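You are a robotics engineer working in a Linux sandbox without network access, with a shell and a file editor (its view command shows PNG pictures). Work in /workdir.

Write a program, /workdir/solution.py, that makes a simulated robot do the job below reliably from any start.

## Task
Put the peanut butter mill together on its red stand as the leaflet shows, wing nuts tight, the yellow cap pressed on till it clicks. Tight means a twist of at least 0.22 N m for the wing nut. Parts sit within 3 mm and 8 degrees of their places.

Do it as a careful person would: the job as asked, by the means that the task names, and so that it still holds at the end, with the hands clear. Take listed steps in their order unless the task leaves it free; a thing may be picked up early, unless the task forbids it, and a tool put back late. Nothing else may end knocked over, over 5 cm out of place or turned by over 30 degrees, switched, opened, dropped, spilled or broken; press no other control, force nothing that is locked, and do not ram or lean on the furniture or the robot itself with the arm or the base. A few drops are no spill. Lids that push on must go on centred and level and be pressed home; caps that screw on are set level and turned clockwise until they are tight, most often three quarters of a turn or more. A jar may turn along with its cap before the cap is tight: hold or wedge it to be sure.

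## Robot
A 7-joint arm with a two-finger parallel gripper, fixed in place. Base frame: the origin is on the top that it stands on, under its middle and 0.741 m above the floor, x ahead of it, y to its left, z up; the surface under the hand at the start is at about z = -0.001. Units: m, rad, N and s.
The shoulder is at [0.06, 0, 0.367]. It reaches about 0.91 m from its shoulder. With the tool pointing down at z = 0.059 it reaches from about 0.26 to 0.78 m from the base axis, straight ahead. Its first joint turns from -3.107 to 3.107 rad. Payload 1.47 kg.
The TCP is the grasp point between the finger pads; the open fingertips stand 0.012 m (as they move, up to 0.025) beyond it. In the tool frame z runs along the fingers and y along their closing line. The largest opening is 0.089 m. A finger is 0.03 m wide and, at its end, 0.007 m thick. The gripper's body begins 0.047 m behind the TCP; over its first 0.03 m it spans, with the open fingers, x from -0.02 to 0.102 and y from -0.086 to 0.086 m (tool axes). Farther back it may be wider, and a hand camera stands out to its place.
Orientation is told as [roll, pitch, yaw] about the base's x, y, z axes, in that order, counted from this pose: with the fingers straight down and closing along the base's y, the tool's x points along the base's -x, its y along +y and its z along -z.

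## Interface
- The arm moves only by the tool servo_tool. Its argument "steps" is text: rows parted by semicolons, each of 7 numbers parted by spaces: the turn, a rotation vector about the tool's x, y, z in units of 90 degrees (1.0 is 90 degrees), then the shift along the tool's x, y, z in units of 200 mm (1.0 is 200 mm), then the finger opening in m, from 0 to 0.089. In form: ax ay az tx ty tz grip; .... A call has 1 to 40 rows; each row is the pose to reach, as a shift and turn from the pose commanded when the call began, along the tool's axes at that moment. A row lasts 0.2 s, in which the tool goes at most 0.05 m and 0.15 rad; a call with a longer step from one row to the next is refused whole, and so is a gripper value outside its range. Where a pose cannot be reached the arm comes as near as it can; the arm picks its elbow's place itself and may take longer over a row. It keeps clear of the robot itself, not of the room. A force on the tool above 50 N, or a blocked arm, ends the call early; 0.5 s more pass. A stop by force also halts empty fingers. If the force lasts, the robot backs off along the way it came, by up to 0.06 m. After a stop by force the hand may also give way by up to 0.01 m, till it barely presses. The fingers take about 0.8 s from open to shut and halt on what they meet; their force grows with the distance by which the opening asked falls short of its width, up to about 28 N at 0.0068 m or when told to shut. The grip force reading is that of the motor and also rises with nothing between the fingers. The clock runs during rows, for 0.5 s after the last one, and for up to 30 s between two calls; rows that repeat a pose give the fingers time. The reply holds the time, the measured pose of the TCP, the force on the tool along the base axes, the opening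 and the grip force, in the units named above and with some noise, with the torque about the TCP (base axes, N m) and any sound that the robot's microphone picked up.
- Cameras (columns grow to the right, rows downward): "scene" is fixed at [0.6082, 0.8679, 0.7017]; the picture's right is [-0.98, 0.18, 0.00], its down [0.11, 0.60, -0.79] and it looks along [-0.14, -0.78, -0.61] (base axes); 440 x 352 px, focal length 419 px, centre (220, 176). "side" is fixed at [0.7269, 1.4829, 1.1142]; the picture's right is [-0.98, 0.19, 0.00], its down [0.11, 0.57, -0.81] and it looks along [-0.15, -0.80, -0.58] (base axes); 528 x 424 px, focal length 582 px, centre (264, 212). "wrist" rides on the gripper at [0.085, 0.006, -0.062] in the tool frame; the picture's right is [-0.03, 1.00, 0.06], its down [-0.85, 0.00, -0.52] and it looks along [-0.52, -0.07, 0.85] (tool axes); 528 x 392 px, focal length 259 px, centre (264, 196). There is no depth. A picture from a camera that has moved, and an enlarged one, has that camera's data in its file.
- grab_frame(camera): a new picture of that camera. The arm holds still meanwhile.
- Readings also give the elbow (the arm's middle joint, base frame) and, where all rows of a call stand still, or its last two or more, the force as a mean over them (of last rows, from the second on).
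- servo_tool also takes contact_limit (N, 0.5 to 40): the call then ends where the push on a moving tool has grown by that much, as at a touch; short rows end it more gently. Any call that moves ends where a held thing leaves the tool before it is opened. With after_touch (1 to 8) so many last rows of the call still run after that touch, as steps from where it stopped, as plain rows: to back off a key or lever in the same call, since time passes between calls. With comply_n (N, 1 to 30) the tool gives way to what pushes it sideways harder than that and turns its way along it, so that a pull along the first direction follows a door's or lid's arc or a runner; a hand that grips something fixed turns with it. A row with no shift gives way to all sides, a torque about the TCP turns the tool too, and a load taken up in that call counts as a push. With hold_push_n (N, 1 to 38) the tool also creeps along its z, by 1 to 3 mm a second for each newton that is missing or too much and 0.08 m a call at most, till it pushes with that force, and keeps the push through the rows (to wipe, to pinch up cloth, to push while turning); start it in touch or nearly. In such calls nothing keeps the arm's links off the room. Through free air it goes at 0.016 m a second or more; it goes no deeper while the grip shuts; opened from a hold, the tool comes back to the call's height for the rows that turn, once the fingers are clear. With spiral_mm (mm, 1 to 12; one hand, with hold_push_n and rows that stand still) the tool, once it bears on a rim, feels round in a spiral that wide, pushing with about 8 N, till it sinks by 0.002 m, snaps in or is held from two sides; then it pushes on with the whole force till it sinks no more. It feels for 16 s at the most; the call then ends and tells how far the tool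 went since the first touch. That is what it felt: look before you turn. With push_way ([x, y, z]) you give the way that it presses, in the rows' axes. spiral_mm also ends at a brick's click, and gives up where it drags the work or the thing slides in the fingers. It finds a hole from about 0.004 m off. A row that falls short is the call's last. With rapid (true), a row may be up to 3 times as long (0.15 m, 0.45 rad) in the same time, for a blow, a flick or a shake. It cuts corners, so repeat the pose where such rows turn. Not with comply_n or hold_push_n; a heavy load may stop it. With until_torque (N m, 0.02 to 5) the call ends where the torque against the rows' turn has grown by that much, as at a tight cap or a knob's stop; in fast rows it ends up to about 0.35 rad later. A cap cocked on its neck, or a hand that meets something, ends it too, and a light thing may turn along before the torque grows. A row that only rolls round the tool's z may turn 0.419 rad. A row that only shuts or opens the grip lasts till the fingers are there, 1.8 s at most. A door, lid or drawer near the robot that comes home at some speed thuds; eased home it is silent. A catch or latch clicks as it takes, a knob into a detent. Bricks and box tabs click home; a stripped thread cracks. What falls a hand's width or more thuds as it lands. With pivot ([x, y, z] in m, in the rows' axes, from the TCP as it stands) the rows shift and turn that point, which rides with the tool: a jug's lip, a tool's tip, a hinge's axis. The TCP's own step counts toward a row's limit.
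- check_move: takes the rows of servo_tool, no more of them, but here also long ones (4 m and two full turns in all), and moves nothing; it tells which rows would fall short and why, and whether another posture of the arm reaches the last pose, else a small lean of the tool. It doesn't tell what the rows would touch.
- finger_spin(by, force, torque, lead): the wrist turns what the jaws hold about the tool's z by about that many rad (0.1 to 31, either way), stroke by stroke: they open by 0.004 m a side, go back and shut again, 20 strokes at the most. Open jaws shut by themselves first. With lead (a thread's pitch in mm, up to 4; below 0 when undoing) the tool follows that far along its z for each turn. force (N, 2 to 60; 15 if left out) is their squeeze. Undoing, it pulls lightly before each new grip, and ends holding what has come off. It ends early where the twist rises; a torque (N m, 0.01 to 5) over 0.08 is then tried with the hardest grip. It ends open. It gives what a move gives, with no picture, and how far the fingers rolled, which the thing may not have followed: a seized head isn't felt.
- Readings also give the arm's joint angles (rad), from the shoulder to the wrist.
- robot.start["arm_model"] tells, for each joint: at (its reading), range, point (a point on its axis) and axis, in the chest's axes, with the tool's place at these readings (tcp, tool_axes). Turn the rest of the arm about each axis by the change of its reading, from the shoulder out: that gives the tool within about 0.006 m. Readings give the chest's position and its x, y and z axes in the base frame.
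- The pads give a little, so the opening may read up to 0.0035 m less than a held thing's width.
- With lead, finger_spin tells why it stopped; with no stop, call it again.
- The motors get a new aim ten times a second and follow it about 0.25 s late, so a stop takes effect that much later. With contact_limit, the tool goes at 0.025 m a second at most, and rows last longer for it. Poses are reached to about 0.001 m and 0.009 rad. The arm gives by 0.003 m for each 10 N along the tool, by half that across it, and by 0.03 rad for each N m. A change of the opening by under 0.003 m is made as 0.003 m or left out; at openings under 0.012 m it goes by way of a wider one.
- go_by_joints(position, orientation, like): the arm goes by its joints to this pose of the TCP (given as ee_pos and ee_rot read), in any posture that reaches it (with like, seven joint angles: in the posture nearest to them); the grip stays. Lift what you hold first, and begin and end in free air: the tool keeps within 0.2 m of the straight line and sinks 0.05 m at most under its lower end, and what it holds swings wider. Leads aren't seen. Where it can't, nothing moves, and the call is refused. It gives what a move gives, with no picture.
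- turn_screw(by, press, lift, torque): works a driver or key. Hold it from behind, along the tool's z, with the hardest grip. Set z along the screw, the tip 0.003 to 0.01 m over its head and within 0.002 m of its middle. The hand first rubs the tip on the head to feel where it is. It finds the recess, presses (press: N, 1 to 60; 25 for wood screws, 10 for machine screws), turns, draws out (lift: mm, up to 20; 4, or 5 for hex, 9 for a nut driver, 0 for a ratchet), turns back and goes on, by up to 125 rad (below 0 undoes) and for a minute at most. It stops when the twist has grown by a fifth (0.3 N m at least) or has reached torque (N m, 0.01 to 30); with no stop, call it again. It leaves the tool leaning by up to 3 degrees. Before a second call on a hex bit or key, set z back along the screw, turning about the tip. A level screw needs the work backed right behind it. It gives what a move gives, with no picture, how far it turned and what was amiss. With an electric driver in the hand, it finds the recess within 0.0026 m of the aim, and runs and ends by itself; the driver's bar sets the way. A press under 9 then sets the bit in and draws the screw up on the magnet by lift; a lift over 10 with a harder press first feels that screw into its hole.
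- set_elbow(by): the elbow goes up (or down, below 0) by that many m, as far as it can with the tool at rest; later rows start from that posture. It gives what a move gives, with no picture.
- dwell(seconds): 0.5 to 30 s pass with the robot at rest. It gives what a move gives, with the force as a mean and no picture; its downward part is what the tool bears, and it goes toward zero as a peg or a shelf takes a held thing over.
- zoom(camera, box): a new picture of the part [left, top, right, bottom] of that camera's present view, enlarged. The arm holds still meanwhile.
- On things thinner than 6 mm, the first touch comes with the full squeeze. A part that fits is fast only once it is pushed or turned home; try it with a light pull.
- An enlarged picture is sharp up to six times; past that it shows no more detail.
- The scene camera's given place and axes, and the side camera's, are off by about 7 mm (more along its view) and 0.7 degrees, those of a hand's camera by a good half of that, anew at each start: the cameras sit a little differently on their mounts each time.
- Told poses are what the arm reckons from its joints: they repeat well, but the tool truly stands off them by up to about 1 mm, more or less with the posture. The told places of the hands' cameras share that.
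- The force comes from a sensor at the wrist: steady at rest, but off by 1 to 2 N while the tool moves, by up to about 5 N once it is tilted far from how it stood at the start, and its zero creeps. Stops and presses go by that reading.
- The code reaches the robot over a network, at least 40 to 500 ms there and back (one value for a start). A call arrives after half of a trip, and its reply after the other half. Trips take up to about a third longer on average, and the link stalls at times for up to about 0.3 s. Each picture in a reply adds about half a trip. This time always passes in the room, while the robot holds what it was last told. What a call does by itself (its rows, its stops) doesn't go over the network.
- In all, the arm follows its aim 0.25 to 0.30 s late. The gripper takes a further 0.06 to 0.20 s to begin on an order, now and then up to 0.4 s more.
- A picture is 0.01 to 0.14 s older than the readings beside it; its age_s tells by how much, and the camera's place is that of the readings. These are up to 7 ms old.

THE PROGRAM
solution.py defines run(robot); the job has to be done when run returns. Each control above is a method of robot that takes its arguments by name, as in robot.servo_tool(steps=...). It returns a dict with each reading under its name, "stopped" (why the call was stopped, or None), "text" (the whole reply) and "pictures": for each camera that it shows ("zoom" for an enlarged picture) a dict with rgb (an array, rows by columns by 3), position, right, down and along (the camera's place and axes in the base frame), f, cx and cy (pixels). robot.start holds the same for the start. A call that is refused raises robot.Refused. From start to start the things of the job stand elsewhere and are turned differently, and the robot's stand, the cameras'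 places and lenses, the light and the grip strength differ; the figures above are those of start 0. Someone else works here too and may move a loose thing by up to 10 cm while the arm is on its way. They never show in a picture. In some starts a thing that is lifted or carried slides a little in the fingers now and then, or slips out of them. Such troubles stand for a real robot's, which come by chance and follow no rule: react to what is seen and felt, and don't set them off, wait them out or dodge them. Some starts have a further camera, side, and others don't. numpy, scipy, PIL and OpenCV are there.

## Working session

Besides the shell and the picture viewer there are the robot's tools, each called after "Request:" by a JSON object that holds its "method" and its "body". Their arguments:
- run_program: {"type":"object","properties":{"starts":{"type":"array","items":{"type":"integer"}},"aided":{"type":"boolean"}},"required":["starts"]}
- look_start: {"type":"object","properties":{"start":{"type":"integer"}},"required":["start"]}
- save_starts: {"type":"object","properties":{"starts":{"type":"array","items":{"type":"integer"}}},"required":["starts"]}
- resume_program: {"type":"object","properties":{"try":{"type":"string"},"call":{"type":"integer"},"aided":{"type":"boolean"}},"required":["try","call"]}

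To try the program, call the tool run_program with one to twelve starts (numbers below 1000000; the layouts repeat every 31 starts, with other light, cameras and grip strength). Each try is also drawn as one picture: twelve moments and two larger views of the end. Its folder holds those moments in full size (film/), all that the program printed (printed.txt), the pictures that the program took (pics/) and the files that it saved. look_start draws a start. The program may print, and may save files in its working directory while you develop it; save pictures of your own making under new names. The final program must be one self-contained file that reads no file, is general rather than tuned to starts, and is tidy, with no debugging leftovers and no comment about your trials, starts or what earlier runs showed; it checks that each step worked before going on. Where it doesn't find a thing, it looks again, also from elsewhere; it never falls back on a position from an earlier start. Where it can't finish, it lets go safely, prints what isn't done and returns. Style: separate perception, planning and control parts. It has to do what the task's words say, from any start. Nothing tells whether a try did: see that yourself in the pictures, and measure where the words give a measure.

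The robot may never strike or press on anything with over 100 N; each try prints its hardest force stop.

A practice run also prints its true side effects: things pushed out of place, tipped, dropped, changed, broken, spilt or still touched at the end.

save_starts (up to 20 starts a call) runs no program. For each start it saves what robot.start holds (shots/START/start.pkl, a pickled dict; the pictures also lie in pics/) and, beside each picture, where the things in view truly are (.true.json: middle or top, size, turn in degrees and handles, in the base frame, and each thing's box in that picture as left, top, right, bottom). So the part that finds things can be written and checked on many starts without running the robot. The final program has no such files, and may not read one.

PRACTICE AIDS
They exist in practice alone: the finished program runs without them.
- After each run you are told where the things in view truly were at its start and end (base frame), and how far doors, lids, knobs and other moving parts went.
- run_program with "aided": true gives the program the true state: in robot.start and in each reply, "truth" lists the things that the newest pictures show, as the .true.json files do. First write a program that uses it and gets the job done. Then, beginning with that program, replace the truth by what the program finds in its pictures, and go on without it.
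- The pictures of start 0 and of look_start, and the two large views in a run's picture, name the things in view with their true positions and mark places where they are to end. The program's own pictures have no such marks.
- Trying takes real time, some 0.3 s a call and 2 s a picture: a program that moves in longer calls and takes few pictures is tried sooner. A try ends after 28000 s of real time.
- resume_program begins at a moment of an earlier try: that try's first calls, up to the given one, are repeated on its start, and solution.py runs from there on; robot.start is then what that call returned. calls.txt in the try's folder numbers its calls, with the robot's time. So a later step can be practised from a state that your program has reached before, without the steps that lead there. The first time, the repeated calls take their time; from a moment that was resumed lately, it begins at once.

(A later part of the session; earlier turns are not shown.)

```bash
cd /workdir && cat src/35_survey.py src/37_inhand.py src/60_control.py
```

```text
# =============================================================================
# Perception: the survey of the table
# =============================================================================

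class Chart:
    """A square grid on a level plane."""

    def __init__(self, middle, half, cell):
        self.corner, self.cell, self.count = middle - half * (X + Y), cell, int(2 * half / cell)

    def points(self, cells):
        return self.corner + np.asarray(cells, float) @ [X, Y] * self.cell

    def cells(self, points):
        return (points - self.corner)[..., :2] / self.cell

    def draw(self, view, image):
        """An image of that view as it falls on the plane."""
        lens = np.array([[view.f, 0, view.centre[0]], [0, view.f, view.centre[1]], Z])
        plane = np.column_stack([X * self.cell, Y * self.cell, self.corner - view.pose.p])
        return cv2.warpPerspective(image, lens @ view.pose.R.T @ plane, (self.count,) * 2,
                                   flags=cv2.INTER_LINEAR | cv2.WARP_INVERSE_MAP)

    def peaks(self, image, apart, least):
        """The places of the image's peaks, highest first."""
        image = image.astype(np.float32)
        while image.max() > least:
            cell = cv2.minMaxLoc(image)[3]
            yield self.points(cell)
            cv2.circle(image, cell, int(apart / self.cell), least - 1, -1)


def find_stand(views, near):
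    """The stand, from the reddest places that the views show, or None."""
    chart = Chart(near * [1, 1, 0] + 0.07 * Z, 0.6, 5 * MM)
    red = seen = 0
    for view in views:
        mask = chart.draw(view, view.open_pixels())
        red, seen = red + mask * (chart.draw(view, view.smooth(2.2)) @ [1, -1, 0]), seen + mask
    red = cv2.blur(red / np.maximum(seen, 1), (19, 19))
    for place in itertools.islice(chart.peaks(red, 0.08, 0.1), 4):
        guesses = [Body(STAND, Pose(place - 0.075 * Z, turn(Z * yaw)), 0.96) for yaw in circle(30)]
        fits = [refine(body, views, reach=8 * MM, x=0.02, y=0.02, z=0.003, yaw=0.2, scale=0.03)
                for _, body in scan(guesses, views, 0.05, 6 * MM, keep=4)]
        score, stand = max(((support(fit, views)[0], fit) for fit in fits), key=lambda pair: pair[0])
        if score > 0.35:
            return stand
    return None


def grain_matches(views, chart):
    """Pairs of views, with the pixels at which both show the same spots of the table's grain."""
    grid = np.array(list(itertools.product(range(20, chart.count - 20, 32), repeat=2)), np.float32)
    maps = []
    for view in views:
        tones = chart.draw(view, view.smooth(0.5).mean(2))
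        detail = tones - cv2.GaussianBlur(tones, (0, 0), 4)
        detail /= np.sqrt(cv2.GaussianBlur(detail ** 2, (0, 0), 4)) + 1e-3
        free = sample(cv2.erode(chart.draw(view, view.open_pixels()), np.ones((35, 35))), grid) > 0
        maps.append((view, np.clip(128 + 40 * detail, 0, 255).astype(np.uint8), free))
    for (a, map_a, free_a), (b, map_b, free_b) in itertools.combinations(maps, 2):
        cells = grid[free_a & free_b]
        if len(cells) < 10:
            continue
        moved, found, error = cv2.calcOpticalFlowPyrLK(map_a, map_b, cells, None, winSize=(31, 31), maxLevel=2)
        good = (found.ravel() > 0) & (error.ravel() < 22)
        if good.sum() >= 5:
            yield a, a.project(chart.points(cells[good])), b, b.project(chart.points(moved[good]))


def calibrate(views, middle, table_z=None):
    """The camera's offset from its told pose, and the table's height, at which the views agree."""
    def adopt(numbers):
        correction = Pose(numbers[:3], turn(numbers[3:6]))
        for view in views:
            view.pose = view.told @ correction
        return correction, numbers[6] if table_z is None else table_z

    def misfit(numbers):
        z = adopt(numbers)[1]
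        gaps = [(a.on_level(in_a, z) - b.on_level(in_b, z))[:, :2].ravel() for a, in_a, b, in_b in matches]
        return np.concatenate([*gaps, 0.03 * numbers]) / MM

    numbers = np.zeros(7)
    for cell, tolerance in ((4 * MM, 2.0), (2.5 * MM, 0.6), (1.5 * MM, 0.3), (1.5 * MM, 0.3)):
        matches = list(grain_matches(views, Chart(np.r_[middle[:2], adopt(numbers)[1]], 0.45, cell)))
        numbers = least_squares(misfit, numbers, loss="cauchy", f_scale=tolerance, x_scale=MM).x
    return adopt(numbers)


def find_leaflet(views, stand):
    """The leaflet, which stands behind the stand and faces it, or None."""
    best = 0.4, None
    for x, y in itertools.product((0, -0.12, 0.12, -0.24, 0.24), (0.34, 0.46)):
        place = stand.pose.apply(x * X + y * Y)
        guesses = [Body(LEAFLET, Pose(place, turn(Z * (stand.pose.yaw + yaw))), scale)
                   for yaw in np.arange(-0.2, 0.21, 0.05) for scale in (0.94, 1.0, 1.06)]
        for _, guess in scan(guesses, views, 0.09, 12 * MM, keep=3):
            fit = refine(guess, views, reach=0.02, x=0.05, y=0.05, yaw=0.2, scale=0.1)
            best = max(best, (support(fit, views)[0], fit), key=lambda pair: pair[0])
        if best[0] > 0.75:
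            break
    return best[1]


def middle_value(layers):
    """The median of the layers where they are not NaN, and 0 where all are."""
    layers = np.sort(layers, 0)
    count = np.isfinite(layers).sum(0, keepdims=True)
    pair = [np.take_along_axis(layers, np.maximum(count - k, 0) // 2, 0)[0] for k in (0, 1)]
    return np.nan_to_num(sum(pair) / 2)


def find_table_edge(views, stand, fixed):
    """The corners of the wooden top round the stand."""
    chart = Chart(stand.pose.p, 0.8, 5 * MM)
    warmth = middle_value([np.where(chart.draw(view, view.open_pixels(fixed)),
                                    chart.draw(view, view.smooth(1.5)) @ [1, 0, -1], np.nan) for view in views])
    near = slice(chart.count // 2 - 40, chart.count // 2 + 40)
    wood = np.uint8(warmth > 0.65 * np.percentile(warmth[near, near], 60))
    labels = cv2.connectedComponents(cv2.morphologyEx(wood, cv2.MORPH_OPEN, np.ones((13, 13))))[1]
    top = labels == np.bincount(labels[near, near].ravel())[1:].argmax() + 1
    return chart.points(cv2.boxPoints(cv2.minAreaRect(cv2.findNonZero(np.uint8(top)))))


class TableMap:
    """The table's colours, scaled so that bare wood varies by about 1, where no known body covers it."""

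    def __init__(self, views, chart, corners, known):
        top = np.zeros((chart.count,) * 2, np.uint8)
        cv2.fillConvexPoly(top, np.int32(chart.cells(corners)), 1)
        layers = [np.full((*top.shape, 3), np.nan, np.float32)]
        for view in views:
            mask = cv2.erode(top & chart.draw(view, view.open_pixels(known)), None) > 0
            if mask.sum() > 500:
                tones = chart.draw(view, view.smooth(0.5))
                layers.append(np.where(mask[..., None], tones - np.median(tones[mask], 0), np.nan))
        self.chart, self.seen = chart, np.isfinite(layers).any(0)[..., 0]
        colours = middle_value(layers)[tuple(distance_transform_edt(~self.seen, return_indices=True)[1])]
        wood = (colours - cv2.blur(colours, (21, 21)))[self.seen][::3]
        for _ in range(6):
            spread = wood.T @ wood / (len(wood) + 1) + 0.01 ** 2 * np.eye(3) + 0.04 ** 2
            whiten = np.linalg.cholesky(np.linalg.inv(spread))
            wood = wood[norm(wood @ whiten) < 3]
        self.colours = np.uint8(np.clip(128 + 4 * colours @ whiten, 0, 255))

    def spots(self, radius):
        """Places where a patch of about that radius stands out, the clearest first."""
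        cells = radius / self.chart.cell
        around = cv2.medianBlur(self.colours, int(2 * cells) * 2 + 1)
        contrast = np.minimum(norm(np.float32(self.colours) - around) / 4, 6) * self.seen
        return self.chart.peaks(cv2.GaussianBlur(contrast, (0, 0), 0.3 * cells), 1.1 * radius, 1.6)


def clearest(views, place, others, count=4):
    """The views that show a place from nearest, one for each camera position."""
    ring = place + 0.01 * Z + 0.015 * towards(circle(6))
    chosen = []
    for view in sorted(views, key=lambda v: (round(norm(v.pose.p - place), 2), norm(v.project(place) - v.size / 2))):
        if len(chosen) < count and all(norm(view.pose.p - v.pose.p) > 0.02 for v in chosen):
            seen = view.shows(view.project(ring), 10)
            for body in (view.hand, *others):
                seen = seen & ~body.hides(ring, view.pose.p) if seen.any() else seen
            if seen.sum() >= 4:
                chosen.append(view)
    return chosen


def likeness(kind, body, views, others):
    """How much the pictures look like that kind of thing in the body's place (up to 1)."""
    score, share = support(body, views, others)
    seen = colour(body, views, others)
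    off = np.abs(seen - np.clip(seen, *np.transpose([kind.lightness, kind.warmth]))).sum()
    return score * min(1.0, share / 0.35) - min(0.4, 2 * off)


def best_fit(kind, guesses, views, others, reach, grain):
    """The likeness and the body of the best guess, once slid over the table and refined."""
    rolling = {"pitch": 0.1} if kind.period and abs(guesses[0].pose.tilt - np.pi / 2) < 0.1 else {}
    fits = [refine(guess, views, others, 1.5 * grain, turn(Z * guess.pose.yaw), x=0.01, y=0.01, yaw=0.3, **rolling)
            for _, guess in scan(guesses, views, reach, grain, others, keep=2)]
    return max(((likeness(kind, fit, views, others), fit) for fit in fits), key=lambda pair: pair[0])


SEEN, SURE = 0.5, 0.72
SMALL = 0.025


@dataclass(eq=False)
class Part:
    """A loose thing; its body is None while its place is not known."""
    kind: Kind
    body: Body = None
    fitted: bool = False
    misses: int = 0
    lost_at: list = field(default_factory=list)


class Scene:
    """What is known of the table and of the things on it."""

    def __init__(self, stand, leaflet, views):
        self.stand, self.scale, self.table_z = stand, stand.scale, stand.pose.p[2]
        self.fixed = [stand, leaflet, Body(ROBOT_BASE, Pose())]
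        self.wall = Body(WALL, leaflet.pose)
        self.corners = find_table_edge(views, stand, self.fixed)
        self.parts = [Part(kind) for kind in KINDS for _ in range(kind.count)]

    def bodies(self, *but):
        return self.fixed + [part.body for part in self.parts if part.body and part not in but]

    def of_kind(self, kind):
        return [part for part in self.parts if part.kind is kind]

    def missing(self, *kinds):
        return [part for part in self.parts if part.kind in kinds and not part.body]

    def match(self, kind, posture, place, views, others, reach):
        """The likeness and the body of a thing that rests in that posture within reach of a place."""
        radius = kind.shape.radius
        grain = np.clip(0.08 * radius, 1.5 * MM, 5 * MM)
        period = kind.period if abs(posture[2, 2]) > 0.99 else 2 * np.pi
        count = 3 if period == HEX else max(1, int(np.ceil(period * radius / grain / 2.5)))
        guesses = [kind.resting(place, turn(Z * yaw) @ posture, self.scale) for yaw in circle(count, period)]
        return best_fit(kind, guesses, views, others, reach, grain)

    def identify(self, coarse, fine, middle, half, fallen):
        """Looks for the missing parts in a square of the table; if fallen, on any of their faces."""
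        chart = Chart(np.r_[middle[:2], self.table_z], half, 2 * MM)
        for kinds, radius, reach, tries in (((UPPER, HOPPER, PLATE, BLOCK), 0.045, 0.04, 6),
                                            ((CRANK, SPINDLE), 0.022, 0.075, 12),
                                            ((WORM, BUSH, RING, NUT, CAP, SPACER, SPRING), 0.013, 0.018, 14)):
            self.spot_spindle(fine)
            parts, finds = self.missing(*kinds), []
            if not parts:
                continue
            spots = TableMap(coarse, chart, self.corners, self.bodies()).spots(radius)
            for place in itertools.islice(spots, tries + 2 * len(parts)):
                views = clearest(fine, place, self.bodies())
                if not views or not self.missing(*kinds) or self.is_taken(place):
                    continue
                here = [(*self.match(kind, posture, place, views, self.bodies(), reach), kind) for kind in kinds
                        if self.missing(kind) for posture in kind.postures[:None if fallen else 1]]
                self.assign(here, SURE)
                finds += here
            self.assign(finds, SEEN)

    def is_taken(self, place):
        return any(norm((part.body.skin - place)[:, :2]).min() < 6 * MM for part in self.parts
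                   if part.body and not part.fitted)

    def assign(self, finds, least):
        for score, body, kind in sorted(finds, key=lambda find: -find[0]):
            for part in self.missing(kind)[:1]:
                doubted = any(norm(place - body.middle) < 0.012 for place in part.lost_at)
                if score > (SURE if doubted else least) and not any(body.overlaps(b) for b in self.bodies()):
                    part.body = body

    def spot_spindle(self, views):
        """Looks for the missing spindle in its block."""
        block = self.of_kind(BLOCK)[0].body
        for part in self.missing(SPINDLE) if block else ():
            views = clearest(views, block.point(0, 0, 90), self.fixed)
            guesses = [Body(SPINDLE.shape, Pose(block.point(0, 0, 5), turn(Z * yaw)), self.scale)
                       for yaw in circle(4, HEX)]
            if views:
                score, body = best_fit(SPINDLE, guesses, views, self.bodies(), 3 * MM, 1.5 * MM)
                part.body = body if score > 0.4 else None

    def forget(self, part):
        if part.body:
            part.lost_at.append(part.body.middle)
        part.body = None

    def refit(self, part, view, fallen=False):
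        """Corrects a loose part's pose from a close picture; forgets the part if it is not there."""
        kind, body, others = part.kind, part.body, self.bodies(part)
        score, fit = 0, None
        if not fallen:
            yaws = circle(8, HEX) - HEX / 2 if kind.period == HEX and body.pose.tilt < 0.1 else [0]
            guesses = [body.at(body.pose @ Pose(R=turn(Z * yaw))) for yaw in yaws]
            score, fit = best_fit(kind, guesses, [view], others, 7 * MM, 1 * MM)
        if score < SURE or kind is NUT:
            rival = max((self.match(kind, posture, body.ground, [view], others, 0.025) for posture in kind.postures),
                        key=lambda pair: pair[0])
            if rival[0] > max(SEEN, score + 0.03):
                score, fit = rival
        if score > 0.4:
            part.body = fit
        else:
            self.forget(part)
        return part.body is not None

    def review(self, views):
        """Forgets the loose parts that the views show to be gone."""
        for part in self.parts:
            near = part.body and not part.fitted and clearest(views, part.body.middle, self.bodies(part))
            if near and support(part.body, near, self.bodies(part))[1] > 0.5:
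                if best_fit(part.kind, [part.body], near, self.bodies(part), 3 * MM, 1.5 * MM)[0] < 0.35:
                    self.forget(part)

    def fit_over(self, part, seat, views, heights=(0,)):
        """The likeness and the body of a part that is about its seat, or by any of these heights over it."""
        yaws = circle(12, np.pi) if part.kind is NUT else (0, 0.2, -0.2) if part.kind is UPPER else (0,)
        sags = (0, 0.035, 0.07, 0.1) if part.kind is CRANK else (0,)
        guesses = [seat.at(seat.pose @ Pose(height * Z, turn(Z * yaw + Y * sag)))
                   for yaw, sag, height in itertools.product(yaws, sags, heights)]
        return best_fit(part.kind, guesses, views, self.bodies(part), 6 * MM, 1 * MM)

    def spot_seated(self, part, seat, views):
        """Looks whether a part that was let go on its seat is there; forgets it if not."""
        score, body = self.fit_over(part, seat, views)
        shift, angle = seat.pose.apart(body.pose)
        part.fitted = score > 0.4 and shift < 4 * MM and (part.kind is not UPPER or angle < 0.05)
        part.body = body
        if not part.fitted:
            self.forget(part)

    def spot_threaded(self, part, seat, rise, views):
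        """Looks for a missing part on its way down to its seat, which is that long."""
        views = clearest(views, seat.middle + 0.01 * Z, self.fixed)
        score, body = self.fit_over(part, seat, views, np.arange(0, rise + 1 * MM, 2 * MM)) if views else (0, None)
        if score > 0.58:
            part.body = body
            if seat.pose.apart(body.pose)[0] < 3.5 * MM:
                self.spot_seated(part, seat, views)

    def spot_on_mill(self, part, views):
        """Looks for a missing small part on the level faces of the stand and of what is fitted to it."""
        def has(kind):
            return self.of_kind(kind)[0].fitted

        finds, top = [], 106.8 if has(UPPER) else 96.7 if has(PLATE) else BOWL_FLOOR
        places = [*(towards(circle(12)) * [62, 46, 0] + 10 * Z), *(towards(circle(7)) * 32 + top * Z)]
        for place in (self.stand.point(*place) for place in places if part.kind.shape.radius < SMALL):
            if near := clearest(views, place, self.bodies()):
                finds += [(*self.match(part.kind, posture, place, near, self.bodies(), 0.024), part.kind)
                          for posture in part.kind.postures]
        self.assign(finds, 0.6)


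# =============================================================================
# Perception: the part in the hand, and its place on the mill
# =============================================================================

def level_axes(tool):
    """Towards the camera's side, along the closing line, and up."""
    across = unit(tool.R[:, 1] * [1, 1, 0])
    return np.column_stack([np.cross(across, Z), across, Z])


def locate_held(body, view, others):
    """Where the picture shows a held part that should be as the body is, or None.

    The part may have stayed as it was, slid or spun between the pads, or swung about the closing line.
    """
    axes, pads = level_axes(view.hand.pose), view.hand.pose.apply(0.02 * Z)

    def settle(guess, pitch):
        for _ in range(3):
            guess = refine(guess, [view], others, 1 * MM, axes, x=5 * MM, y=1 * MM, z=5 * MM, pitch=pitch, yaw=0.1)
        return support(guess, [view], others)[0], guess

    def best_of(angles, axis, pivot, pitch):
        guesses = [body.at(body.pose.turned(axis * angle, pivot)) for angle in angles]
        guesses = [guess for _, guess in scan(guesses, [view], 0.012, 0.8 * MM, others, axes.T[::2], keep=2)]
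        return max((settle(guess, pitch) for guess in (fit, *guesses)), key=lambda pair: pair[0])

    fit = refine(body, [view], others, 1.5 * MM, axes, x=1 * MM, y=1 * MM, yaw=0.1)
    score = support(fit, [view], others)[0]
    spins = np.linspace(-0.16, 0.16, 17) if body.radius > 0.06 else [0]
    slid_score, slid = best_of(spins, body.pose.R[:, 2], body.pose.p, 0.001)
    if slid_score > score + 0.03 or slid_score > score and abs(slid.middle[2] - fit.middle[2]) > 2 * MM:
        score, fit = slid_score, slid
    swings = np.linspace(-0.3, 0.3, 13) if score > 0.5 else np.linspace(-0.9, 0.9, 31)
    swung_score, swung = best_of(swings, axes[:, 1], pads, 0.1)
    if swung_score > score + 0.06 and body.pose.apart(swung.pose)[1] * body.radius > 1.5 * MM:
        score, fit = swung_score, swung
    return fit if score > 0.4 else None


def locate_host(host, view, others):
    """By how much the picture shows the stand or the spindle to be off its known place."""
    guesses = host, scan([host], [view], 3.5 * MM, 0.6 * MM, others)[0][1]
    fits = [refine(guess, [view], others, 1.2 * MM, x=1 * MM, y=1 * MM) for guess in guesses]
    scores = [support(fit, [view], others)[0] - 20 * norm(fit.pose.p - host.pose.p) for fit in fits]
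    return (fits[np.argmax(scores)].pose.p - host.pose.p) * (max(scores) > 0.45)


# =============================================================================
# Control
# =============================================================================

class Setback(Exception):
    """A step did not work out; it may be tried again."""


class Arm:
    """Moves the arm and keeps track of its readings and of the pose last commanded."""

    def __init__(self, robot):
        self.robot = robot
        self.model = ArmModel(robot.start)
        self.opening = min(robot.start["grip_width"], FULL_OPENING)
        self.has_clicked = False
        self.read(robot.start)
        self.aim = self.tool

    def read(self, reply):
        self.tool = Pose(np.array(reply["ee_pos"]),
                         Rotation.from_euler("xyz", reply["ee_rot"]).as_matrix() @ TOOL_DOWN)
        self.joints = np.array(reply["joint angles"])
        self.force = np.array(reply.get("mean force", reply["ft_force"]))
        self.torque = np.array(reply["moment"])
        self.width = reply["grip_width"]
        self.has_clicked |= bool(re.search("heard: .*(click|snap)", reply["text"]))
        self.stopped = reply["stopped"] or ("out of reach" if "out of reach" in reply["text"] else None)

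    @property
    def is_holding(self):
        return self.width > self.opening + 2 * MM

    def servo(self, poses, **options):
        """One servo call through these poses; tells whether it ran to its end."""
        begin, end, rows = self.aim, poses[-1], []
        for pose in poses:
            step = begin.inverse() @ pose
            numbers = (*turn_vector(step.R) / (np.pi / 2), *step.p / 0.2, min(self.opening, 0.0888))
            rows.append(" ".join(f"{n:.6f}" for n in numbers))
        try:
            self.read(self.robot.servo_tool(steps="; ".join(rows), **options))
        except self.robot.Refused as refusal:
            raise Setback(f"a move was refused ({refusal})")
        way = end.p - begin.p
        if not self.stopped:
            self.aim = end if norm(self.tool.p - end.p) < 4 * MM or norm(self.force) > 4 else self.tool
        elif "on the row's line" in self.stopped and begin.apart(end)[1] < 0.02:
            self.aim = begin.blend(end, (self.tool.p - begin.p) @ way / max(way @ way, 1e-12))
        else:
            self.aim = self.tool
        return not self.stopped

    def follow(self, poses, **options):
        return all(self.servo(poses[k:k + 40], **options) for k in range(0, len(poses), 40))

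    def line(self, *corners, step=0.03):
        """Poses in short steps from the present aim through the corners."""
        poses = []
        for a, b in zip((self.aim, *corners), corners):
            count = int(max(np.divide(a.apart(b), (step, 0.12)))) + 1
            poses += [a.blend(b, (k + 1) / count) for k in range(count)]
        return poses

    def move(self, pose, step=0.03, rest=0, **options):
        return self.follow(self.line(pose, step=step) + [pose] * rest, **options)

    def feel(self, pose, limit, step=4 * MM):
        """Moves slowly towards the pose; tells whether it got there without a touch."""
        return self.move(pose, step, contact_limit=limit)

    def spiral(self, push):
        """Bears down and feels round in a spiral, then follows the way in if there is one."""
        self.servo([self.aim] * 2, hold_push_n=push, spiral_mm=4, push_way=(-Z @ self.aim.R).tolist())
        self.aim = self.tool

    def grip(self, opening):
        opening = float(np.clip(opening, 0, FULL_OPENING))
        if abs(opening - self.opening) > 1 * MM:
            self.opening = opening
            self.follow([self.aim] * 2)

    def swing_to(self, pose, joints, halvings=3):
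        """Goes to a pose by the joints, in the given posture; in shorter legs if it is refused."""
        angles = Rotation.from_matrix(pose.R @ TOOL_DOWN).as_euler("xyz")
        try:
            self.read(self.robot.go_by_joints(position=pose.p.tolist(), orientation=angles.tolist(),
                                              like=joints.tolist()))
        except self.robot.Refused:
            halfway = (self.joints + joints) / 2
            if not halvings or np.abs(joints - halfway).max() < 0.1:
                return self.move(pose)
            return (self.swing_to(self.model.forward(halfway)[0], halfway, halvings - 1)
                    and self.swing_to(pose, joints, halvings - 1))
        arrived = not self.stopped and self.tool.apart(pose)[0] < 5 * MM
        self.aim = pose if arrived else self.tool
        return arrived

    def travel(self, pose, room, load=None):
        """Goes to a pose through free air; tells whether it got there."""
        goal = self.model.solve(pose)
        route = goal is not None and plan_route(self.model, room, self.joints, goal, self.width, load)
        if not route:
            return False
        poses = [self.model.forward(joints)[0] for joints in route[:-1]] + [pose]
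        return all(self.swing_to(*leg) for leg in zip(poses, route))
```

```bash
cd /workdir && cat src/20_shapes.py src/52_grasp.py; cat dev/e13.py
```

```text
# =============================================================================
# The shapes of the things (mm, at full size; z up from each one's foot)
# =============================================================================

STUD_X, BOWL_FLOOR = 72.3, 66.0
ON_EDGE = Pose(R=turn(X * np.pi / 2))
SIDEWAYS = Pose(R=np.column_stack([Y, Z, X]))


def stand_shape():
    solids = [box(-83, 83, -60.5, 60.5, 0, 10, step=4), cone(32, 10, 59, 25, sharp=(0, 0), step=30),
              cone(57, 59, 96, sharp=(0, 1)), cone(52, 66, 96, hole=True),
              cone(10.4, 65, 66, 11.4, hole=True), cone(10.4, 35, 67, hole=True, sharp=(0, 0)),
              box(-14.5, 14.5, -59, -42, 66, 99, hole=True, sharp=False),
              prism([(-86, 49), (-53, 60), (-54, 65.5), (-87, 53)], -15, 15, SIDEWAYS, sharp=False)]
    for side in (-1, 1):
        stud = (side * STUD_X, 0)
        solids += [box(*sorted((side * 54, side * 84.3)), -11, 11, 68, 80, step=4),
                   cone(4, 80, 135, at=stud, sharp=(0, 0)), cone(4, 135, 136, 3, at=stud, sharp=(0, 1)),
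                   prism([(-86, 50), (-54, 61), (-58, 78.5), (-90.5, 67.5)],
                         *sorted((side * 14.5, side * 18)), SIDEWAYS, step=3)]
        solids += [cone(6, 10, 15, at=(side * 68.3, y), sharp=(0, 0), step=9) for y in (-45.6, 45.6)]
    return Shape(*solids)


def nut_shape():
    wing = np.array([(7.5, 2), (12.3, 3.8), (18.6, 12.6), (18.6, 20.3), (14.3, 21.6), (7.5, 9.6)])
    return Shape(cone(8.5, 0, 10.8, step=1), prism(wing, -2, 2, ON_EDGE, step=1),
                 prism(wing[::-1] * [-1, 1], -2, 2, ON_EDGE, step=1), cone(4.4, 0, 10.8, hole=True))


def upper_shape():
    solids = [cone(46, 0, 8.9), cone(26, 8.9, 25.4), cone(21.85, 0, 25.4, hole=True)]
    for side in (-1, 1):
        eye = (side * STUD_X, 0)
        solids += [box(*sorted((side * 44, side * 66)), -8.5, 8.5, 0.3, 8.4),
                   cone(11.9, 0, 8.9, at=eye), cone(4.55, -1, 8.9, at=eye, hole=True)]
    return Shape(*solids)


def bore(radius, top):
    """A round hole with a bevel at its top."""
    return cone(radius, -1, top + 1, hole=True), cone(radius, top - 1, top, radius + 1.05, hole=True)


def hex_bore(top):
    return hexagon(12.7, -1, top, hole=True, step=0.8)


def rests(*tilts, roll=0):
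    """The axes of a thing that is rolled about its own axis and then tilted about x (degrees)."""
    return tuple(turn(X * np.radians(tilt)) @ turn(Z * np.radians(roll)) for tilt in tilts)


@dataclass(frozen=True, eq=False)
class Kind:
    """A kind of loose thing.

    It looks the same after a turn by period about its axis (0 if round). It may rest
    in any of the postures, the usual one first. Its lightness and warmth, as colour()
    gives them, lie within the given bounds.
    """
    name: str
    shape: Shape
    period: float
    postures: tuple
    count: int = 1
    lightness: tuple = (-9, 9)
    warmth: tuple = (-9, 9)

    def resting(self, place, rotation, scale):
        """This thing with its middle over a place on a level surface."""
        body = Body(self.shape, Pose(R=rotation), scale)
        return body.at(body.pose.shifted(place - body.ground))


STAND = stand_shape()
LEAFLET = Shape(prism([(-95, 0), (96, 0), (53, 265.5)], -210, 210, SIDEWAYS, step=8))
WALL = Shape(box(-1000, 1000, 110, 130, 0, 1000, step=30))
CAMERA_POST = np.array([-90, 165, 0]) * MM
ROBOT_BASE = Shape(box(-138, 137, -130, 218, 64, 100, step=6), cone(120, -10, 64, step=30),
                   cone(66, 100, 112, at=(60, 0), step=30), cone(55, 112, 300, at=(60, 0), step=30))

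HEX = np.pi / 3
BUSH = Kind("brass bush", Shape(cone(10, 0, 21.7), cone(16, 21.7, 30.7), *bore(6.2, 30.7)),
            0, rests(0, 74.5, 180), warmth=(0.3, 9))
RING = Kind("white ring", Shape(cone(16, 0, 8), *bore(6.55, 8)), 0, rests(0, 90),
            lightness=(-0.2, 9), warmth=(-9, 0.35))
SPINDLE = Kind("spindle", Shape(cone(5.9, 0, 36), cone(11.7, 36, 41), hexagon(12, 41, 144.2, step=2.5),
                                cone(4.5, 144.2, 158.8, sharp=(0, 1)), cone(4.5, 158.8, 160.4, 2.9, sharp=(0, 1))),
               HEX, rests(93))
BLOCK = Kind("spindle block", Shape(box(-37.5, 37.5, -37.5, 37.5, 0, 41, step=3)), np.pi / 2, rests(0))
PLATE = Kind("toothed plate", Shape(cone(42, 0, 8.7), cone(14, 8.7, 21.2), hex_bore(21.2)), HEX, rests(0, 180))
WORM = Kind("feed worm", Shape(cone(10.5, 0, 66, sharp=(0, 1)), cone(16.5, 4, 38, sharp=(0, 0), step=40),
                               hex_bore(66)), HEX, rests(0, 93))
SPACER = Kind("black spacer", Shape(cone(9, 0, 17.9), *bore(4.5, 17.9)), 0, rests(0, 90), 2,
              lightness=(-9, -0.3), warmth=(-0.05, 9))
UPPER = Kind("upper plate", upper_shape(), np.pi, rests(0, 180))
SPRING = Kind("blue spring", Shape(cone(6.7, 0, 1.6, 7.85, sharp=(0, 0), step=9), cone(7.85, 1.6, 14.7, sharp=(1, 0)),
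                                   cone(7.85, 14.7, 15.7, 7.3, sharp=(0, 1)), cone(5.55, -1, 15.7, hole=True)),
              0, rests(0, 90), 2, warmth=(-9, -0.1))
NUT = Kind("wing nut", nut_shape(), np.pi, rests(90, 0, 121) + rests(90, roll=19) + rests(90, roll=-19), 2,
           warmth=(-0.1, 0.6))
HOPPER = Kind("hopper", Shape(cone(21.3, 0, 11), cone(26.5, 11, 14.1), cone(21.3, 14, 16, sharp=(0, 0)),
                              cone(21.3, 16, 47, 50, sharp=(0, 0)), cone(50, 47, 59),
                              cone(18.3, -1, 17, hole=True, sharp=(0, 0)), cone(18.3, 16.3, 47.5, 47.5, hole=True),
                              cone(47.5, 47.5, 59, hole=True, sharp=(0, 1))), 0, rests(0, 58.6, 180))
CRANK = Kind("crank", Shape(cone(12.5, 0, 20), hex_bore(20), box(9, 110, -7.3, 7.3, 0, 7, step=2.5),
                            cone(11, 7, 53, 12.3, at=(103, 0), sharp=(0, 1), step=2.5),
                            cone(12.3, 53, 60, 5, at=(103, 0), sharp=(0, 0), step=9)),
             2 * np.pi, rests(0, 90, -90))
CAP = Kind("yellow cap", Shape(cone(11.45, 0, 13), cone(11.45, 13, 16, 8.5, sharp=(0, 1)),
                               cone(5, 0, 12.5, hole=True)),
           0, rests(0, 90, 180), lightness=(-0.2, 9), warmth=(0.3, 9))
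KINDS = (UPPER, HOPPER, PLATE, BLOCK, SPINDLE, CRANK, WORM, BUSH, RING, NUT, CAP, SPACER, SPRING)


@dataclass(frozen=True)
class Step:
    """A step of the leaflet, in the stand's axes (mm).

    The part goes down at x. Its foot passes the ledges, heights at which it may catch
    on the mill, and ends at the height seat.
    """
    kind: Kind
    ledges: tuple
    seat: float
    x: float = 0.0

    @property
    def entry(self):
        return self.ledges[0]

    @property
    def rise(self):
        """The length (m) of its way down."""
        return (self.entry - self.seat) * MM


SPINDLE_TOP, HEX_TOP, STUD_TOP = 207.4, 191.2, 136.0
STUDS = (-STUD_X, STUD_X)
STEPS = (Step(BUSH, (BOWL_FLOOR,), 44.3),
         Step(RING, (75,), 75),
         Step(SPINDLE, (83, 75), 47),
         Step(PLATE, (SPINDLE_TOP, HEX_TOP), 88),
         Step(WORM, (SPINDLE_TOP, HEX_TOP), 109.2),
         *(Step(SPACER, (STUD_TOP,), 80, x) for x in STUDS),
         Step(UPPER, (SPINDLE_TOP, STUD_TOP), 97.9),
         *(Step(SPRING, (STUD_TOP,), 106.8, x) for x in STUDS),
         *(Step(NUT, (STUD_TOP,), 131.2, x) for x in STUDS),
         Step(HOPPER, (SPINDLE_TOP, 123.3), 112.3),
         Step(CRANK, (SPINDLE_TOP, HEX_TOP), 175.2),
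         Step(CAP, (SPINDLE_TOP,), 198.8))

PAD_SPOTS = np.array(list(itertools.product(np.arange(-14, 14.5, 2), [0], -np.arange(2, 32, 0.4)))) * MM


@dataclass(frozen=True)
class Grip:
    """A way to take a part (mm): the pads lie on two lines along its axis, from low to top.

    The lines are centred on x, in the part's axes, but for aside. The camera's side faces
    any of the yaws, and the lines lie by any of the offsets off the pads' middle. The pads
    stay above floor. With a lean outside leans, the grip only serves to move the part about
    on the table. A rough grip takes the part as a lump, whichever way it lies, and may turn it.
    """
    width: float
    low: float
    top: float
    floor: float = None
    x: float = 0.0
    aside: float = 0.0
    yaws: tuple = tuple(circle(24))
    offsets: tuple = (0, 8, -8)
    leans: tuple = (-0.25, 0.85)
    rough: bool = False
    cost: float = 0.0

    def holds(self, body, axes, ground_z):
        """For each offset that holds firmly enough: the tool's best pose with these axes, and its cost."""
        across = unit(-axes[:, 1] @ body.pose.R * [1, 1, 0])
        middle = self.x * X + self.aside * across
        lines = np.array([[body.point(*(middle + side * across + z * Z))
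                           for z in self.top + spaced(6, 1) * (self.low - self.top)]
                          for side in (-self.width / 2, self.width / 2)])
        lines[..., 2] = np.maximum(lines[..., 2], ground_z + 3.55 * MM)
        tips = lines[:, 0].mean(0) - PAD_SPOTS @ axes.T
        corners = tips[:, None] + PAD_HALF * np.outer((-1, 1), axes[:, 0])
        clear = (corners[..., 2] > ground_z + (1.5 + abs(axes[2, 1]) * (self.width / 2 + 12)) * MM).all(1)
        if axes[:, 2] @ body.pose.R[:, 2] < -0.3:
            clear &= (body.pose.local(corners)[..., 2] > (self.floor or self.low) * body.scale * MM).all(1)
        on_pads = (lines - tips[:, None, None]) @ axes
        inside = np.minimum(PAD_HALF - np.abs(on_pads[..., 0]), -on_pads[..., 2])
        firmness = np.clip(inside / (3 * MM), 0, 1).mean(2).min(1) * clear
        merit = firmness + 2 * PAD_SPOTS[:, 2] + 20 * np.minimum(inside, 6 * MM).mean((1, 2))
        choices = {(merit - 8 * np.abs(on_pads[..., 0].mean((1, 2)) - offset * MM)).argmax(): offset
                   for offset in self.offsets[::-1]}
        for best, offset in choices.items():
            if firmness[best] > 0.15:
                yield (Pose(tips[best] - fingertip(self.width * body.scale * MM) * axes[:, 2], axes),
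                       self.cost + 2 * (1 - firmness[best]) + 0.06 * abs(offset))


ACROSS, NO_LEAN = (np.pi / 2, -np.pi / 2), (9, 9)
GRIPS = {
    BUSH: [Grip(32, 23.4, 30.7), Grip(32, 21.7, 30.7, floor=2, leans=NO_LEAN), Grip(20, 1, 8, leans=NO_LEAN)],
    RING: [Grip(32, 1.5, 8)],
    SPINDLE: [Grip(12, 105, 130, floor=95, yaws=tuple(circle(6) + HEX / 2), leans=(-0.5, 1.2)),
              Grip(12, 70, 90, floor=60, yaws=ACROSS, leans=(0.6, 1.3), cost=1.5)],
    PLATE: [Grip(28, 10.5, 21.2)],
    WORM: [Grip(21, 46, 66, floor=42), Grip(33, 12, 34, floor=4, leans=NO_LEAN, cost=2.0)],
    SPACER: [Grip(18, 6, 17.9, floor=2.5)],
    UPPER: [Grip(52, 11, 25.4)],
    SPRING: [Grip(15.7, 3, 15.7, floor=2)],
    NUT: [Grip(38, 12.6, 20.3, floor=-12, yaws=ACROSS, leans=(-1.4, 1.6)),
          Grip(17, 3, 10.8, floor=1.5, yaws=(0, np.pi), cost=1.0)],
    HOPPER: [*(Grip(5.3, 48.5, 59, aside=side * 47.35, offsets=(0,)) for side in (-1, 1)),
             Grip(42.6, 0.5, 1.5, offsets=(0, 12, -12), leans=NO_LEAN)],
    CRANK: [Grip(14.6, 1.5, 7, x=38, yaws=(np.pi,)), Grip(25, 8.5, 20, cost=1.0),
            Grip(23.6, 25, 52, floor=10, x=103, leans=NO_LEAN, cost=2.0)],
    CAP: [Grip(22.9, 3, 13)],
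}
ENDWAYS = Grip(21.6, 0, 0, leans=NO_LEAN, rough=True)
LEANS = (0, 0.2, -0.2, 0.4, -0.4, 0.55, -0.55, 0.67, 0.8, 0.95, 1.1)
ROLLS = (0, 0.35, -0.35, 0.7, -0.7, 1.05, -1.05)


def lump_grips(body):
    """Rough grips from all sides; the narrower the better."""
    skin, yaws = (body.skin - body.ground) / body.scale / MM, circle(24)
    across, height = skin @ towards(yaws + np.pi / 2).T, skin[:, 2].max()
    widths = np.ptp(across, axis=0)
    for yaw, width, edge in zip(yaws, widths, across.max(0)):
        yield Grip(width, 0.3 * height, 0.6 * height, floor=1.5, aside=edge - width / 2, yaws=(yaw,), offsets=(0,),
                   leans=NO_LEAN, rough=True, cost=3 * width / widths.min() - 2)


def is_askew(part):
    """Whether it is a wing nut that lies with one wing on the table; a grip on its wings would flip it."""
    return part.kind is NUT and abs(part.body.pose.R[2, 0]) > 0.14


def holds(part):
    """The ways to hold a resting part: cost, grip and tool pose.

    The closing line is level, or else rolled about the axis of a round part that lies on its side.
    """
    ground, pose = part.body.ground, part.body.pose
    grips = [] if is_askew(part) else GRIPS[part.kind]
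    if part.kind is NUT or part.body.radius < SMALL and pose.tilt > 0.3:
        grips = [*grips, *lump_grips(part.body)]
    for grip in grips:
        body = part.body.at(Pose(ground)) if grip.rough else part.body
        rolls = ROLLS if abs(body.pose.R[2, 2]) < 0.95 and grip.yaws == Grip.yaws else (0,)
        for yaw, lean in itertools.product(grip.yaws, LEANS):
            level, axis = leaning(body.pose.yaw + yaw, lean), body.pose.R[:, 2]
            for roll in rolls if abs(level[:, 1] @ axis) < 0.1 else ():
                for tool, cost in grip.holds(body, turn(axis * roll) @ level, ground[2]):
                    yield cost + 1.5 * abs(roll), grip, tool


def resting_lean(part, tool):
    """The lean with which a hold keeps the part's posture, once its closing line is rolled level."""
    closing = tool.R[:, 1]
    level = unit(np.cross(Z, part.body.pose.R[:, 2])) if abs(closing[2]) > 0.1 else closing
    return lean_of(between(closing, level * np.sign(level @ closing)) @ tool.R)


@dataclass
class Access:
    """The tool's poses from a grasp up into free air, and the opening that there is room for."""
    path: list
    opening: float
    cost: float


@dataclass
class Transfer:
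    """How a part is taken, and put where the goal is."""
    grip: Grip
    source: Access
    target: Access
    goal: Body
    cost: float


ROOMY = 6 * MM
SPARES = (16, 7)


def tightness(gap):
    """The cost of a gap that is less than roomy."""
    return 1.5 * (1 - gap / ROOMY) ** 2


def cheapest(options):
    return min(filter(None, options), key=lambda option: option.cost, default=None)


class Planner:
    """Chooses grasps and places for the parts of a scene."""

    def __init__(self, model, scene, camera):
        self.model, self.scene, self.camera = model, scene, camera
        self.bare = Room([scene.stand], scene.table_z, camera)

    def room(self, *but):
        return Room(self.scene.bodies(*but) + [self.scene.wall], self.scene.table_z, self.camera)

    def strain(self, tool):
        """A cost for how far the wrist leans and turns."""
        twist = wrap(heading(tool.R[:, 0]) - self.model.bearing(tool.p))
        return 0.6 * abs(tool.R[2, 0]) - 0.2 * tool.R[2, 0] + 0.02 * twist ** 2

    def access(self, room, tool, openings, rises, body=None):
        """The best way to the tool's pose, or None; on its way back it first goes up by any of the rises.

        The body is what it is to grasp there.
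        """
        joints = self.model.solve(tool) if room.for_hand(tool, openings[-1], 1 * MM) > 0.8 * MM else None
        if joints is None or room.for_arm(self.model.forward(joints)[1]) < 0.01:
            return None
        back, itself, found = -tool.R[:, 2], body and Room([body], -np.inf, self.camera), []
        if body and itself.for_hand(tool, openings[-1] - 4 * MM, 1 * MM) < 0:
            return None
        around = towards(heading(tool.R[:, 1]) + circle(8))
        least = tightness(room.for_hand(tool, openings[-1], ROOMY))
        ways = (0.06 * Z, 0.02 * Z + 0.08 * back, 0.09 * unit(back * [1, 1, 0.15]),
                *(0.06 * Z + 0.03 * around[::2]), *(0.03 * Z + 0.05 * around))
        for rank, (rise, way) in enumerate(itertools.product(rises, ways)):
            path, cost = [tool, tool.shifted(rise * Z), tool.shifted(rise * Z + way)], 0.2 * np.sqrt(rank)
            if found and cheapest(found).cost < cost + least or room.for_hand(path[-1], openings[-1], 0.013) < 0.012:
                continue
            if body and any(room.for_points(body.skin[::3] + rise * Z + share * way, 4 * MM) < 3 * MM
                            for share in spaced(8, 1)):
                continue
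            postures = [joints, self.model.settle(path[1], joints), self.model.solve(path[2])]
            if any(q is None or np.abs(q - joints).max() > 1.0 for q in postures):
                continue
            cost += 0.5 * max(self.model.awkwardness(q) for q in postures)
            poses = [tool] + [a.blend(b, share) for a, b in zip(path, path[1:])
                              for share in spaced(norm(b.p - a.p), 0.014)]
            for narrower, opening in enumerate(openings):
                gap = min(room.for_hand(pose, opening, ROOMY) for pose in poses)
                if gap > 1.2 * MM and not (body and any(itself.for_hand(pose, opening, 1 * MM) < 0.5 * MM
                                                        for pose in poses)):
                    found.append(Access(path, opening, cost + 0.4 * narrower + tightness(gap)))
                    if gap > 5 * MM:
                        return cheapest(found)
        return cheapest(found)

    def transfer(self, part, options, rise=0.016, spares=SPARES):
        """A good transfer among the options (cost, grip, tool pose that takes, tool pose that lets go), or None.

        To let go, the fingers open by any of the spares (mm) and then go up by rise.
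        """
        room, lifts = self.room(part), self.lifts(part)
        known, best = {}, None

        def access(body, tool, grip, margins, rises):
            key = (np.round(np.r_[tool.p, tool.R.ravel()] * 1e4).astype(int).tobytes(), grip.width, margins, rises)
            if key not in known:
                openings = np.minimum((grip.width * body.scale + np.array(margins)) * MM, FULL_OPENING)
                known[key] = self.access(room, tool, openings, rises, body)
            return known[key]

        def is_better(cost):
            return not best or cost < best.cost - 0.1 - 0.004 * len(known)

        options = [(cost + self.strain(tool) + self.strain(end), grip, tool, end) for cost, grip, tool, end in options]
        for cost, grip, tool, end in sorted(options, key=lambda option: option[0]):
            source = is_better(cost) and access(part.body, tool, grip, SPARES, lifts)
            if source and is_better(cost + source.cost):
                goal = part.body.at(end @ tool.inverse() @ part.body.pose)
                if target := access(goal, end, grip, spares, (rise,)):
                    best = cheapest([best, Transfer(grip, source, target, goal, cost + source.cost + target.cost)])
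        return best

    def lifts(self, part):
        """By how much a part may rise before it moves aside: enough to come off what it is threaded on."""
        stand, foot = self.scene.stand, part.body.pose.p
        for step in STEPS:
            mouth = stand.point(step.x, 0, step.entry)
            if step.kind is part.kind and norm((mouth - foot)[:2]) < 0.015:
                return (max(mouth[2] - foot[2], 0) + 0.01,)
        return (0.045,) if part.kind is SPINDLE and part.body.pose.tilt < 0.3 else (0.01, 0.003, 0.022)

    def seat(self, step):
        """The step's part as it sits in the end."""
        stand, spindle = self.scene.stand, self.scene.of_kind(SPINDLE)[0].body
        yaw = stand.pose.yaw
        if step.kind in (PLATE, WORM, CRANK):
            yaw += wrap(spindle.pose.yaw - yaw, HEX)
        return Body(step.kind.shape, Pose(stand.point(step.x, 0, step.seat), turn(Z * yaw)), stand.scale)

    def to_seat(self, part, step):
        """A transfer that takes the part straight to its seat, or None."""
        seat, options = self.seat(step), []
        count = round(2 * np.pi / step.kind.period) if step.kind.period and step.kind is not NUT else 24
        goals = [seat.pose.turned(Z * yaw) for yaw in circle(count)]
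        for cost, grip, tool in holds(part) if part.body.pose.tilt < 1.8 else ():
            hold = part.body.pose.inverse() @ tool
            if grip.leans[0] <= lean_of(hold.R) <= grip.leans[1]:
                options += [(cost, grip, tool, goal @ hold) for goal in goals]
        return self.transfer(part, options, step.rise * seat.scale + 0.016, SPARES[1:])

    def free_spots(self, part):
        """Roomy places on the table within easy reach, the best first."""
        scene = self.scene
        chart = Chart(scene.stand.pose.p, 0.45, 0.015)
        places = chart.points(np.dstack(np.meshgrid(*[np.arange(chart.count)] * 2)))
        things = np.vstack([body.skin[::4, :2] for body in scene.bodies(part)])
        sides = unit(np.roll(scene.corners, -1, 0) - scene.corners)
        inward = np.cross(Z, sides) * np.sign(np.cross(sides[0], sides[1])[2])
        inside = ((places[..., None, :] - scene.corners) * inward).sum(-1).min(-1)
        merit = (np.minimum(cKDTree(things).query(places[..., :2])[0], 0.13)
                 - 0.2 * np.abs(self.model.span(places) - 0.47) - 0.05 * norm(places - part.body.middle))
        usable = ((inside > 0.12) & (np.abs(self.model.span(places) - 0.47) < 0.17)
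                  & (scene.wall.pose.local(places)[..., 1] < -0.08))
        return list(itertools.islice(chart.peaks(np.where(usable, merit, -1), 0.08, -0.5), 3))

    def releases(self, part, hold, lean, spot):
        """Options that end a hold with that lean, as low over a spot as the part and the hand can go."""
        cost, grip, tool = hold
        grasp = part.body.pose.inverse() @ tool
        if -0.95 < lean < 1.58:
            rotation = leaning(self.model.bearing(spot), lean) @ grasp.R.T
            end = part.kind.resting(spot, rotation, part.body.scale).pose @ grasp
            drop = max(0.0, 1.4 * MM - self.bare.over_table(end, grip.width * part.body.scale * MM).min())
            for yaw in circle(12) if drop < 8 * MM else ():
                yield cost + 100 * drop, grip, tool, end.shifted(drop * Z).turned(Z * yaw, spot)

    def righting(self, part, ways, spot):
        """A transfer that tips the part into a more upright posture, or near enough to fall into it."""
        tilts = {round(Pose(R=posture).tilt, 3) for posture in part.kind.postures}
        tilts, options = [tilt for tilt in tilts if tilt < part.body.pose.tilt - 0.3], []
        for (cost, grip, tool), tilt, short, side in itertools.product(ways, tilts, (0, 0.2, 0.42), (1, -1)):
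            if not grip.rough:
                lean = wrap(lean_of(part.body.pose.R.T @ tool.R) + side * (tilt + short))
                options += self.releases(part, (cost + 0.6 * tilt + 2 * short, grip, tool), lean, spot)
        return self.transfer(part, options)

    def tipping(self, part, ways, spot):
        """A transfer that stands a wing nut on the end of its lower wing, from where it tips on to its foot."""
        if not is_askew(part):
            return None
        wings = part.body.pose.R[:, 0]
        axes = leaning(heading(wings * wings[2]), -0.04)
        tool = Pose(part.body.ground + 1.5 * MM * Z - fingertip(ENDWAYS.width * MM) * axes[:, 2], axes)
        return self.transfer(part, self.releases(part, (0, ENDWAYS, tool), 1.16, spot), spares=(70,))

    def moving(self, part, ways, spot):
        """A transfer that keeps the part's posture; if it lies, its top ends pointing away from the robot."""
        axis, outward = part.body.pose.R[:, 2], towards(self.model.bearing(spot))
        options = [option for hold in ways for option in self.releases(part, hold, resting_lean(part, hold[2]), spot)]
        return self.transfer(part, [(cost, grip, tool, end) for cost, grip, tool, end in options
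                                    if outward @ end.R @ tool.R.T @ axis > 0.9 * norm(axis[:2]) - 0.2])

    def to_table(self, part):
        """A transfer that leaves the part more upright, or else where it is easier to take; or None."""
        ways = list(holds(part))
        plans = (plan(part, ways, spot) for plan, spot in itertools.product(
            (self.tipping, self.righting, self.moving), self.free_spots(part)))
        return next(filter(None, plans), None)

    def aside(self, part, plan):
        """The transfer of a held part, changed to end on a free spot or else where it began."""
        room, tool = self.room(part), plan.source.path[0]
        leans = [lean_of(part.body.pose.R.T @ tool.R)] * (not plan.grip.rough) + [resting_lean(part, tool)]
        for lean, spot in itertools.product(leans, self.free_spots(part) if part.kind is not SPINDLE else ()):
            for end in sorted((end for *_, end in self.releases(part, (0, plan.grip, tool), lean, spot)), key=self.strain):
                goal = part.body.at(end @ tool.inverse() @ part.body.pose)
                if access := self.access(room, end, [plan.target.opening], [0.016], goal):
                    return replace(plan, target=access, goal=goal)
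        return replace(plan, target=plan.source, goal=part.body)

    def neighbours(self, part):
        """The loose parts that may be in the hand's way to this one, the nearest first."""
        gaps = {other: norm(other.body.skin - part.body.middle).min() for other in self.scene.parts
                if other.body and not other.fitted and other is not part and other.kind not in (BLOCK, SPINDLE)}
        return sorted((other for other in gaps if gaps[other] < 0.1), key=gaps.get)

    def from_above(self, part, tips, yaws):
        """The best way for shut, upright fingers to that point on a fitted part, or None."""
        room = self.room(part)
        ways = [self.access(room, Pose(tips + fingertip(0) * Z, leaning(yaw)), [0.0], [0.008]) for yaw in yaws]
        return cheapest(way and replace(way, cost=way.cost + self.strain(way.path[0])) for way in ways)


def spy(robot, job):
    import builtins
    global print
    print = lambda *a, **k: builtins.print(*a, **k) if 'file' in k else (P('PRINT', *a), builtins.print(f'[{robot.n}]', *a))
    def wrap_(cls, name, after=None, before=None):
        f = getattr(cls, name) if cls else globals()[name]
        def g(*a, **k):
            s = before(*a, **k) if before else None
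            r = f(*a, **k)
            if after:
                try: after(r, s, *a, **k)
                except Exception: P('SPYERR', traceback.format_exc()[-300:])
            return r
        setattr(cls, name, g) if cls else globals().__setitem__(name, g)
    def ck(name):
        pickle.dump(dumps(job.scene, job.arm, job.eye, call=robot.n, k=name), open(f'ck_{name}.pkl', 'wb'))
    def b_do(s, step):
        k = STEPS.index(step); P('=====', k, step.kind.name, 'call', robot.n)
        if not os.path.exists(f'ck_{k}.pkl'): robot.dwell(seconds=0.5); ck(k)
    wrap_(Job, 'do', before=b_do)
    def a_refit(r, b0, s, part, view, **k):
        b = part.body or b0; P('refit', r, pdiff(b0.pose, b.pose), np.round(support(b, [view], s.bodies(part)), 2), true_of(robot, part.kind, b.middle))
        if not r: shot(robot, 'refit', [b], view)
    wrap_(Scene, 'refit', a_refit, lambda s, part, view, **k: part.body)
    def desc(t):
        f = lambda a: 'l%.2f y%d c%.1f' % (np.arctan2(a.path[0].R[2, 0], -a.path[0].R[2, 2]), np.degrees(wrap(heading(a.path[0].R[:, 1]) + np.pi / 2 - job.arm.model.bearing(a.path[0].p))), a.cost)
        return f'[{f(t.source)} > {f(t.target)} ={t.cost:.1f}] w{t.grip.width}'
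    wrap_(Hand, 'take', before=lambda s, part, plan: P('take', desc(plan)))
    def a_held(r, _, body, view, others, *more):
        b = r or body; P('inhand', bool(r), pdiff(body.pose, b.pose, level_axes(view.hand.pose)), np.round(support(b, [view], others), 2), true_of(robot, job.hand.part.kind, b.middle)); shot(robot, 'held', [b], view, others)
        pickle.dump((robot.n, job.hand.part.kind.name, body.pose.p, body.pose.R, body.scale), open('held.pkl', 'ab'))
    wrap_(None, 'locate_held', a_held)
    def a_host(r, _, host, view, others):
        b = host.at(host.pose.shifted(r)); P('host', mm(r @ level_axes(view.hand.pose)), np.round(support(b, [view], others), 2)); shot(robot, 'host', [b], view, others)
    wrap_(None, 'locate_host', a_host)
    wrap_(Fitter, 'lower', lambda r, _, s, step, seat: P('gap', mm(r), mm(s.hand.held.pose.p - seat.p)[:2], true_of(robot, s.hand.part.kind, s.hand.held.middle)))
    def a_seated(r, _, s, part, seat, views):
        b = part.body or seat; P('seated', part.fitted, pdiff(seat.pose, b.pose), np.round(support(b, views, s.bodies(part)), 2), true_of(robot, part.kind, seat.middle)); shot(robot, 'after', [b], views[0], s.bodies(part))
    wrap_(Scene, 'spot_seated', a_seated)
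    def report(*a, **k):
        for p in job.scene.parts if hasattr(job, 'scene') else ():
            if not p.body: P('MISSING', p.kind.name)
    def a_search(r, _, s, planner, part, *more): P('found', mm(part.body.middle), np.degrees(part.body.pose.tilt), true_of(robot, part.kind, part.body.middle)); report()
    wrap_(Scout, 'search', a_search, lambda *a: P('SEARCH'))
    wrap_(Job, 'prepare', lambda *a: (report(), P('scale', job.scene.scale, 'stand', mm(job.scene.stand.pose.p), np.degrees(job.scene.stand.pose.yaw))))
def main(robot):
    global Job
    if 'CK' in globals():
        job = Job.__new__(Job); job.scene, job.arm, job.eye = restore(robot, CK); job.scout = Scout(job.arm, job.eye); job.placed = {}; job.hand = None
        job.scout.survey = lambda: job.scene
        keep = Job.persist; Job.persist = lambda s, action, *a: bool(a) and STEPS.index(a[0]) < CK['k'] or keep(s, action, *a)
    else: job = Job(robot)
    spy(robot, job); cls = Job; Job = lambda robot: job
    try: final_run(robot)
    finally:
        pickle.dump(dumps(job.scene, job.arm, job.eye, call=robot.n), open('ck_end.pkl', 'wb'))
```

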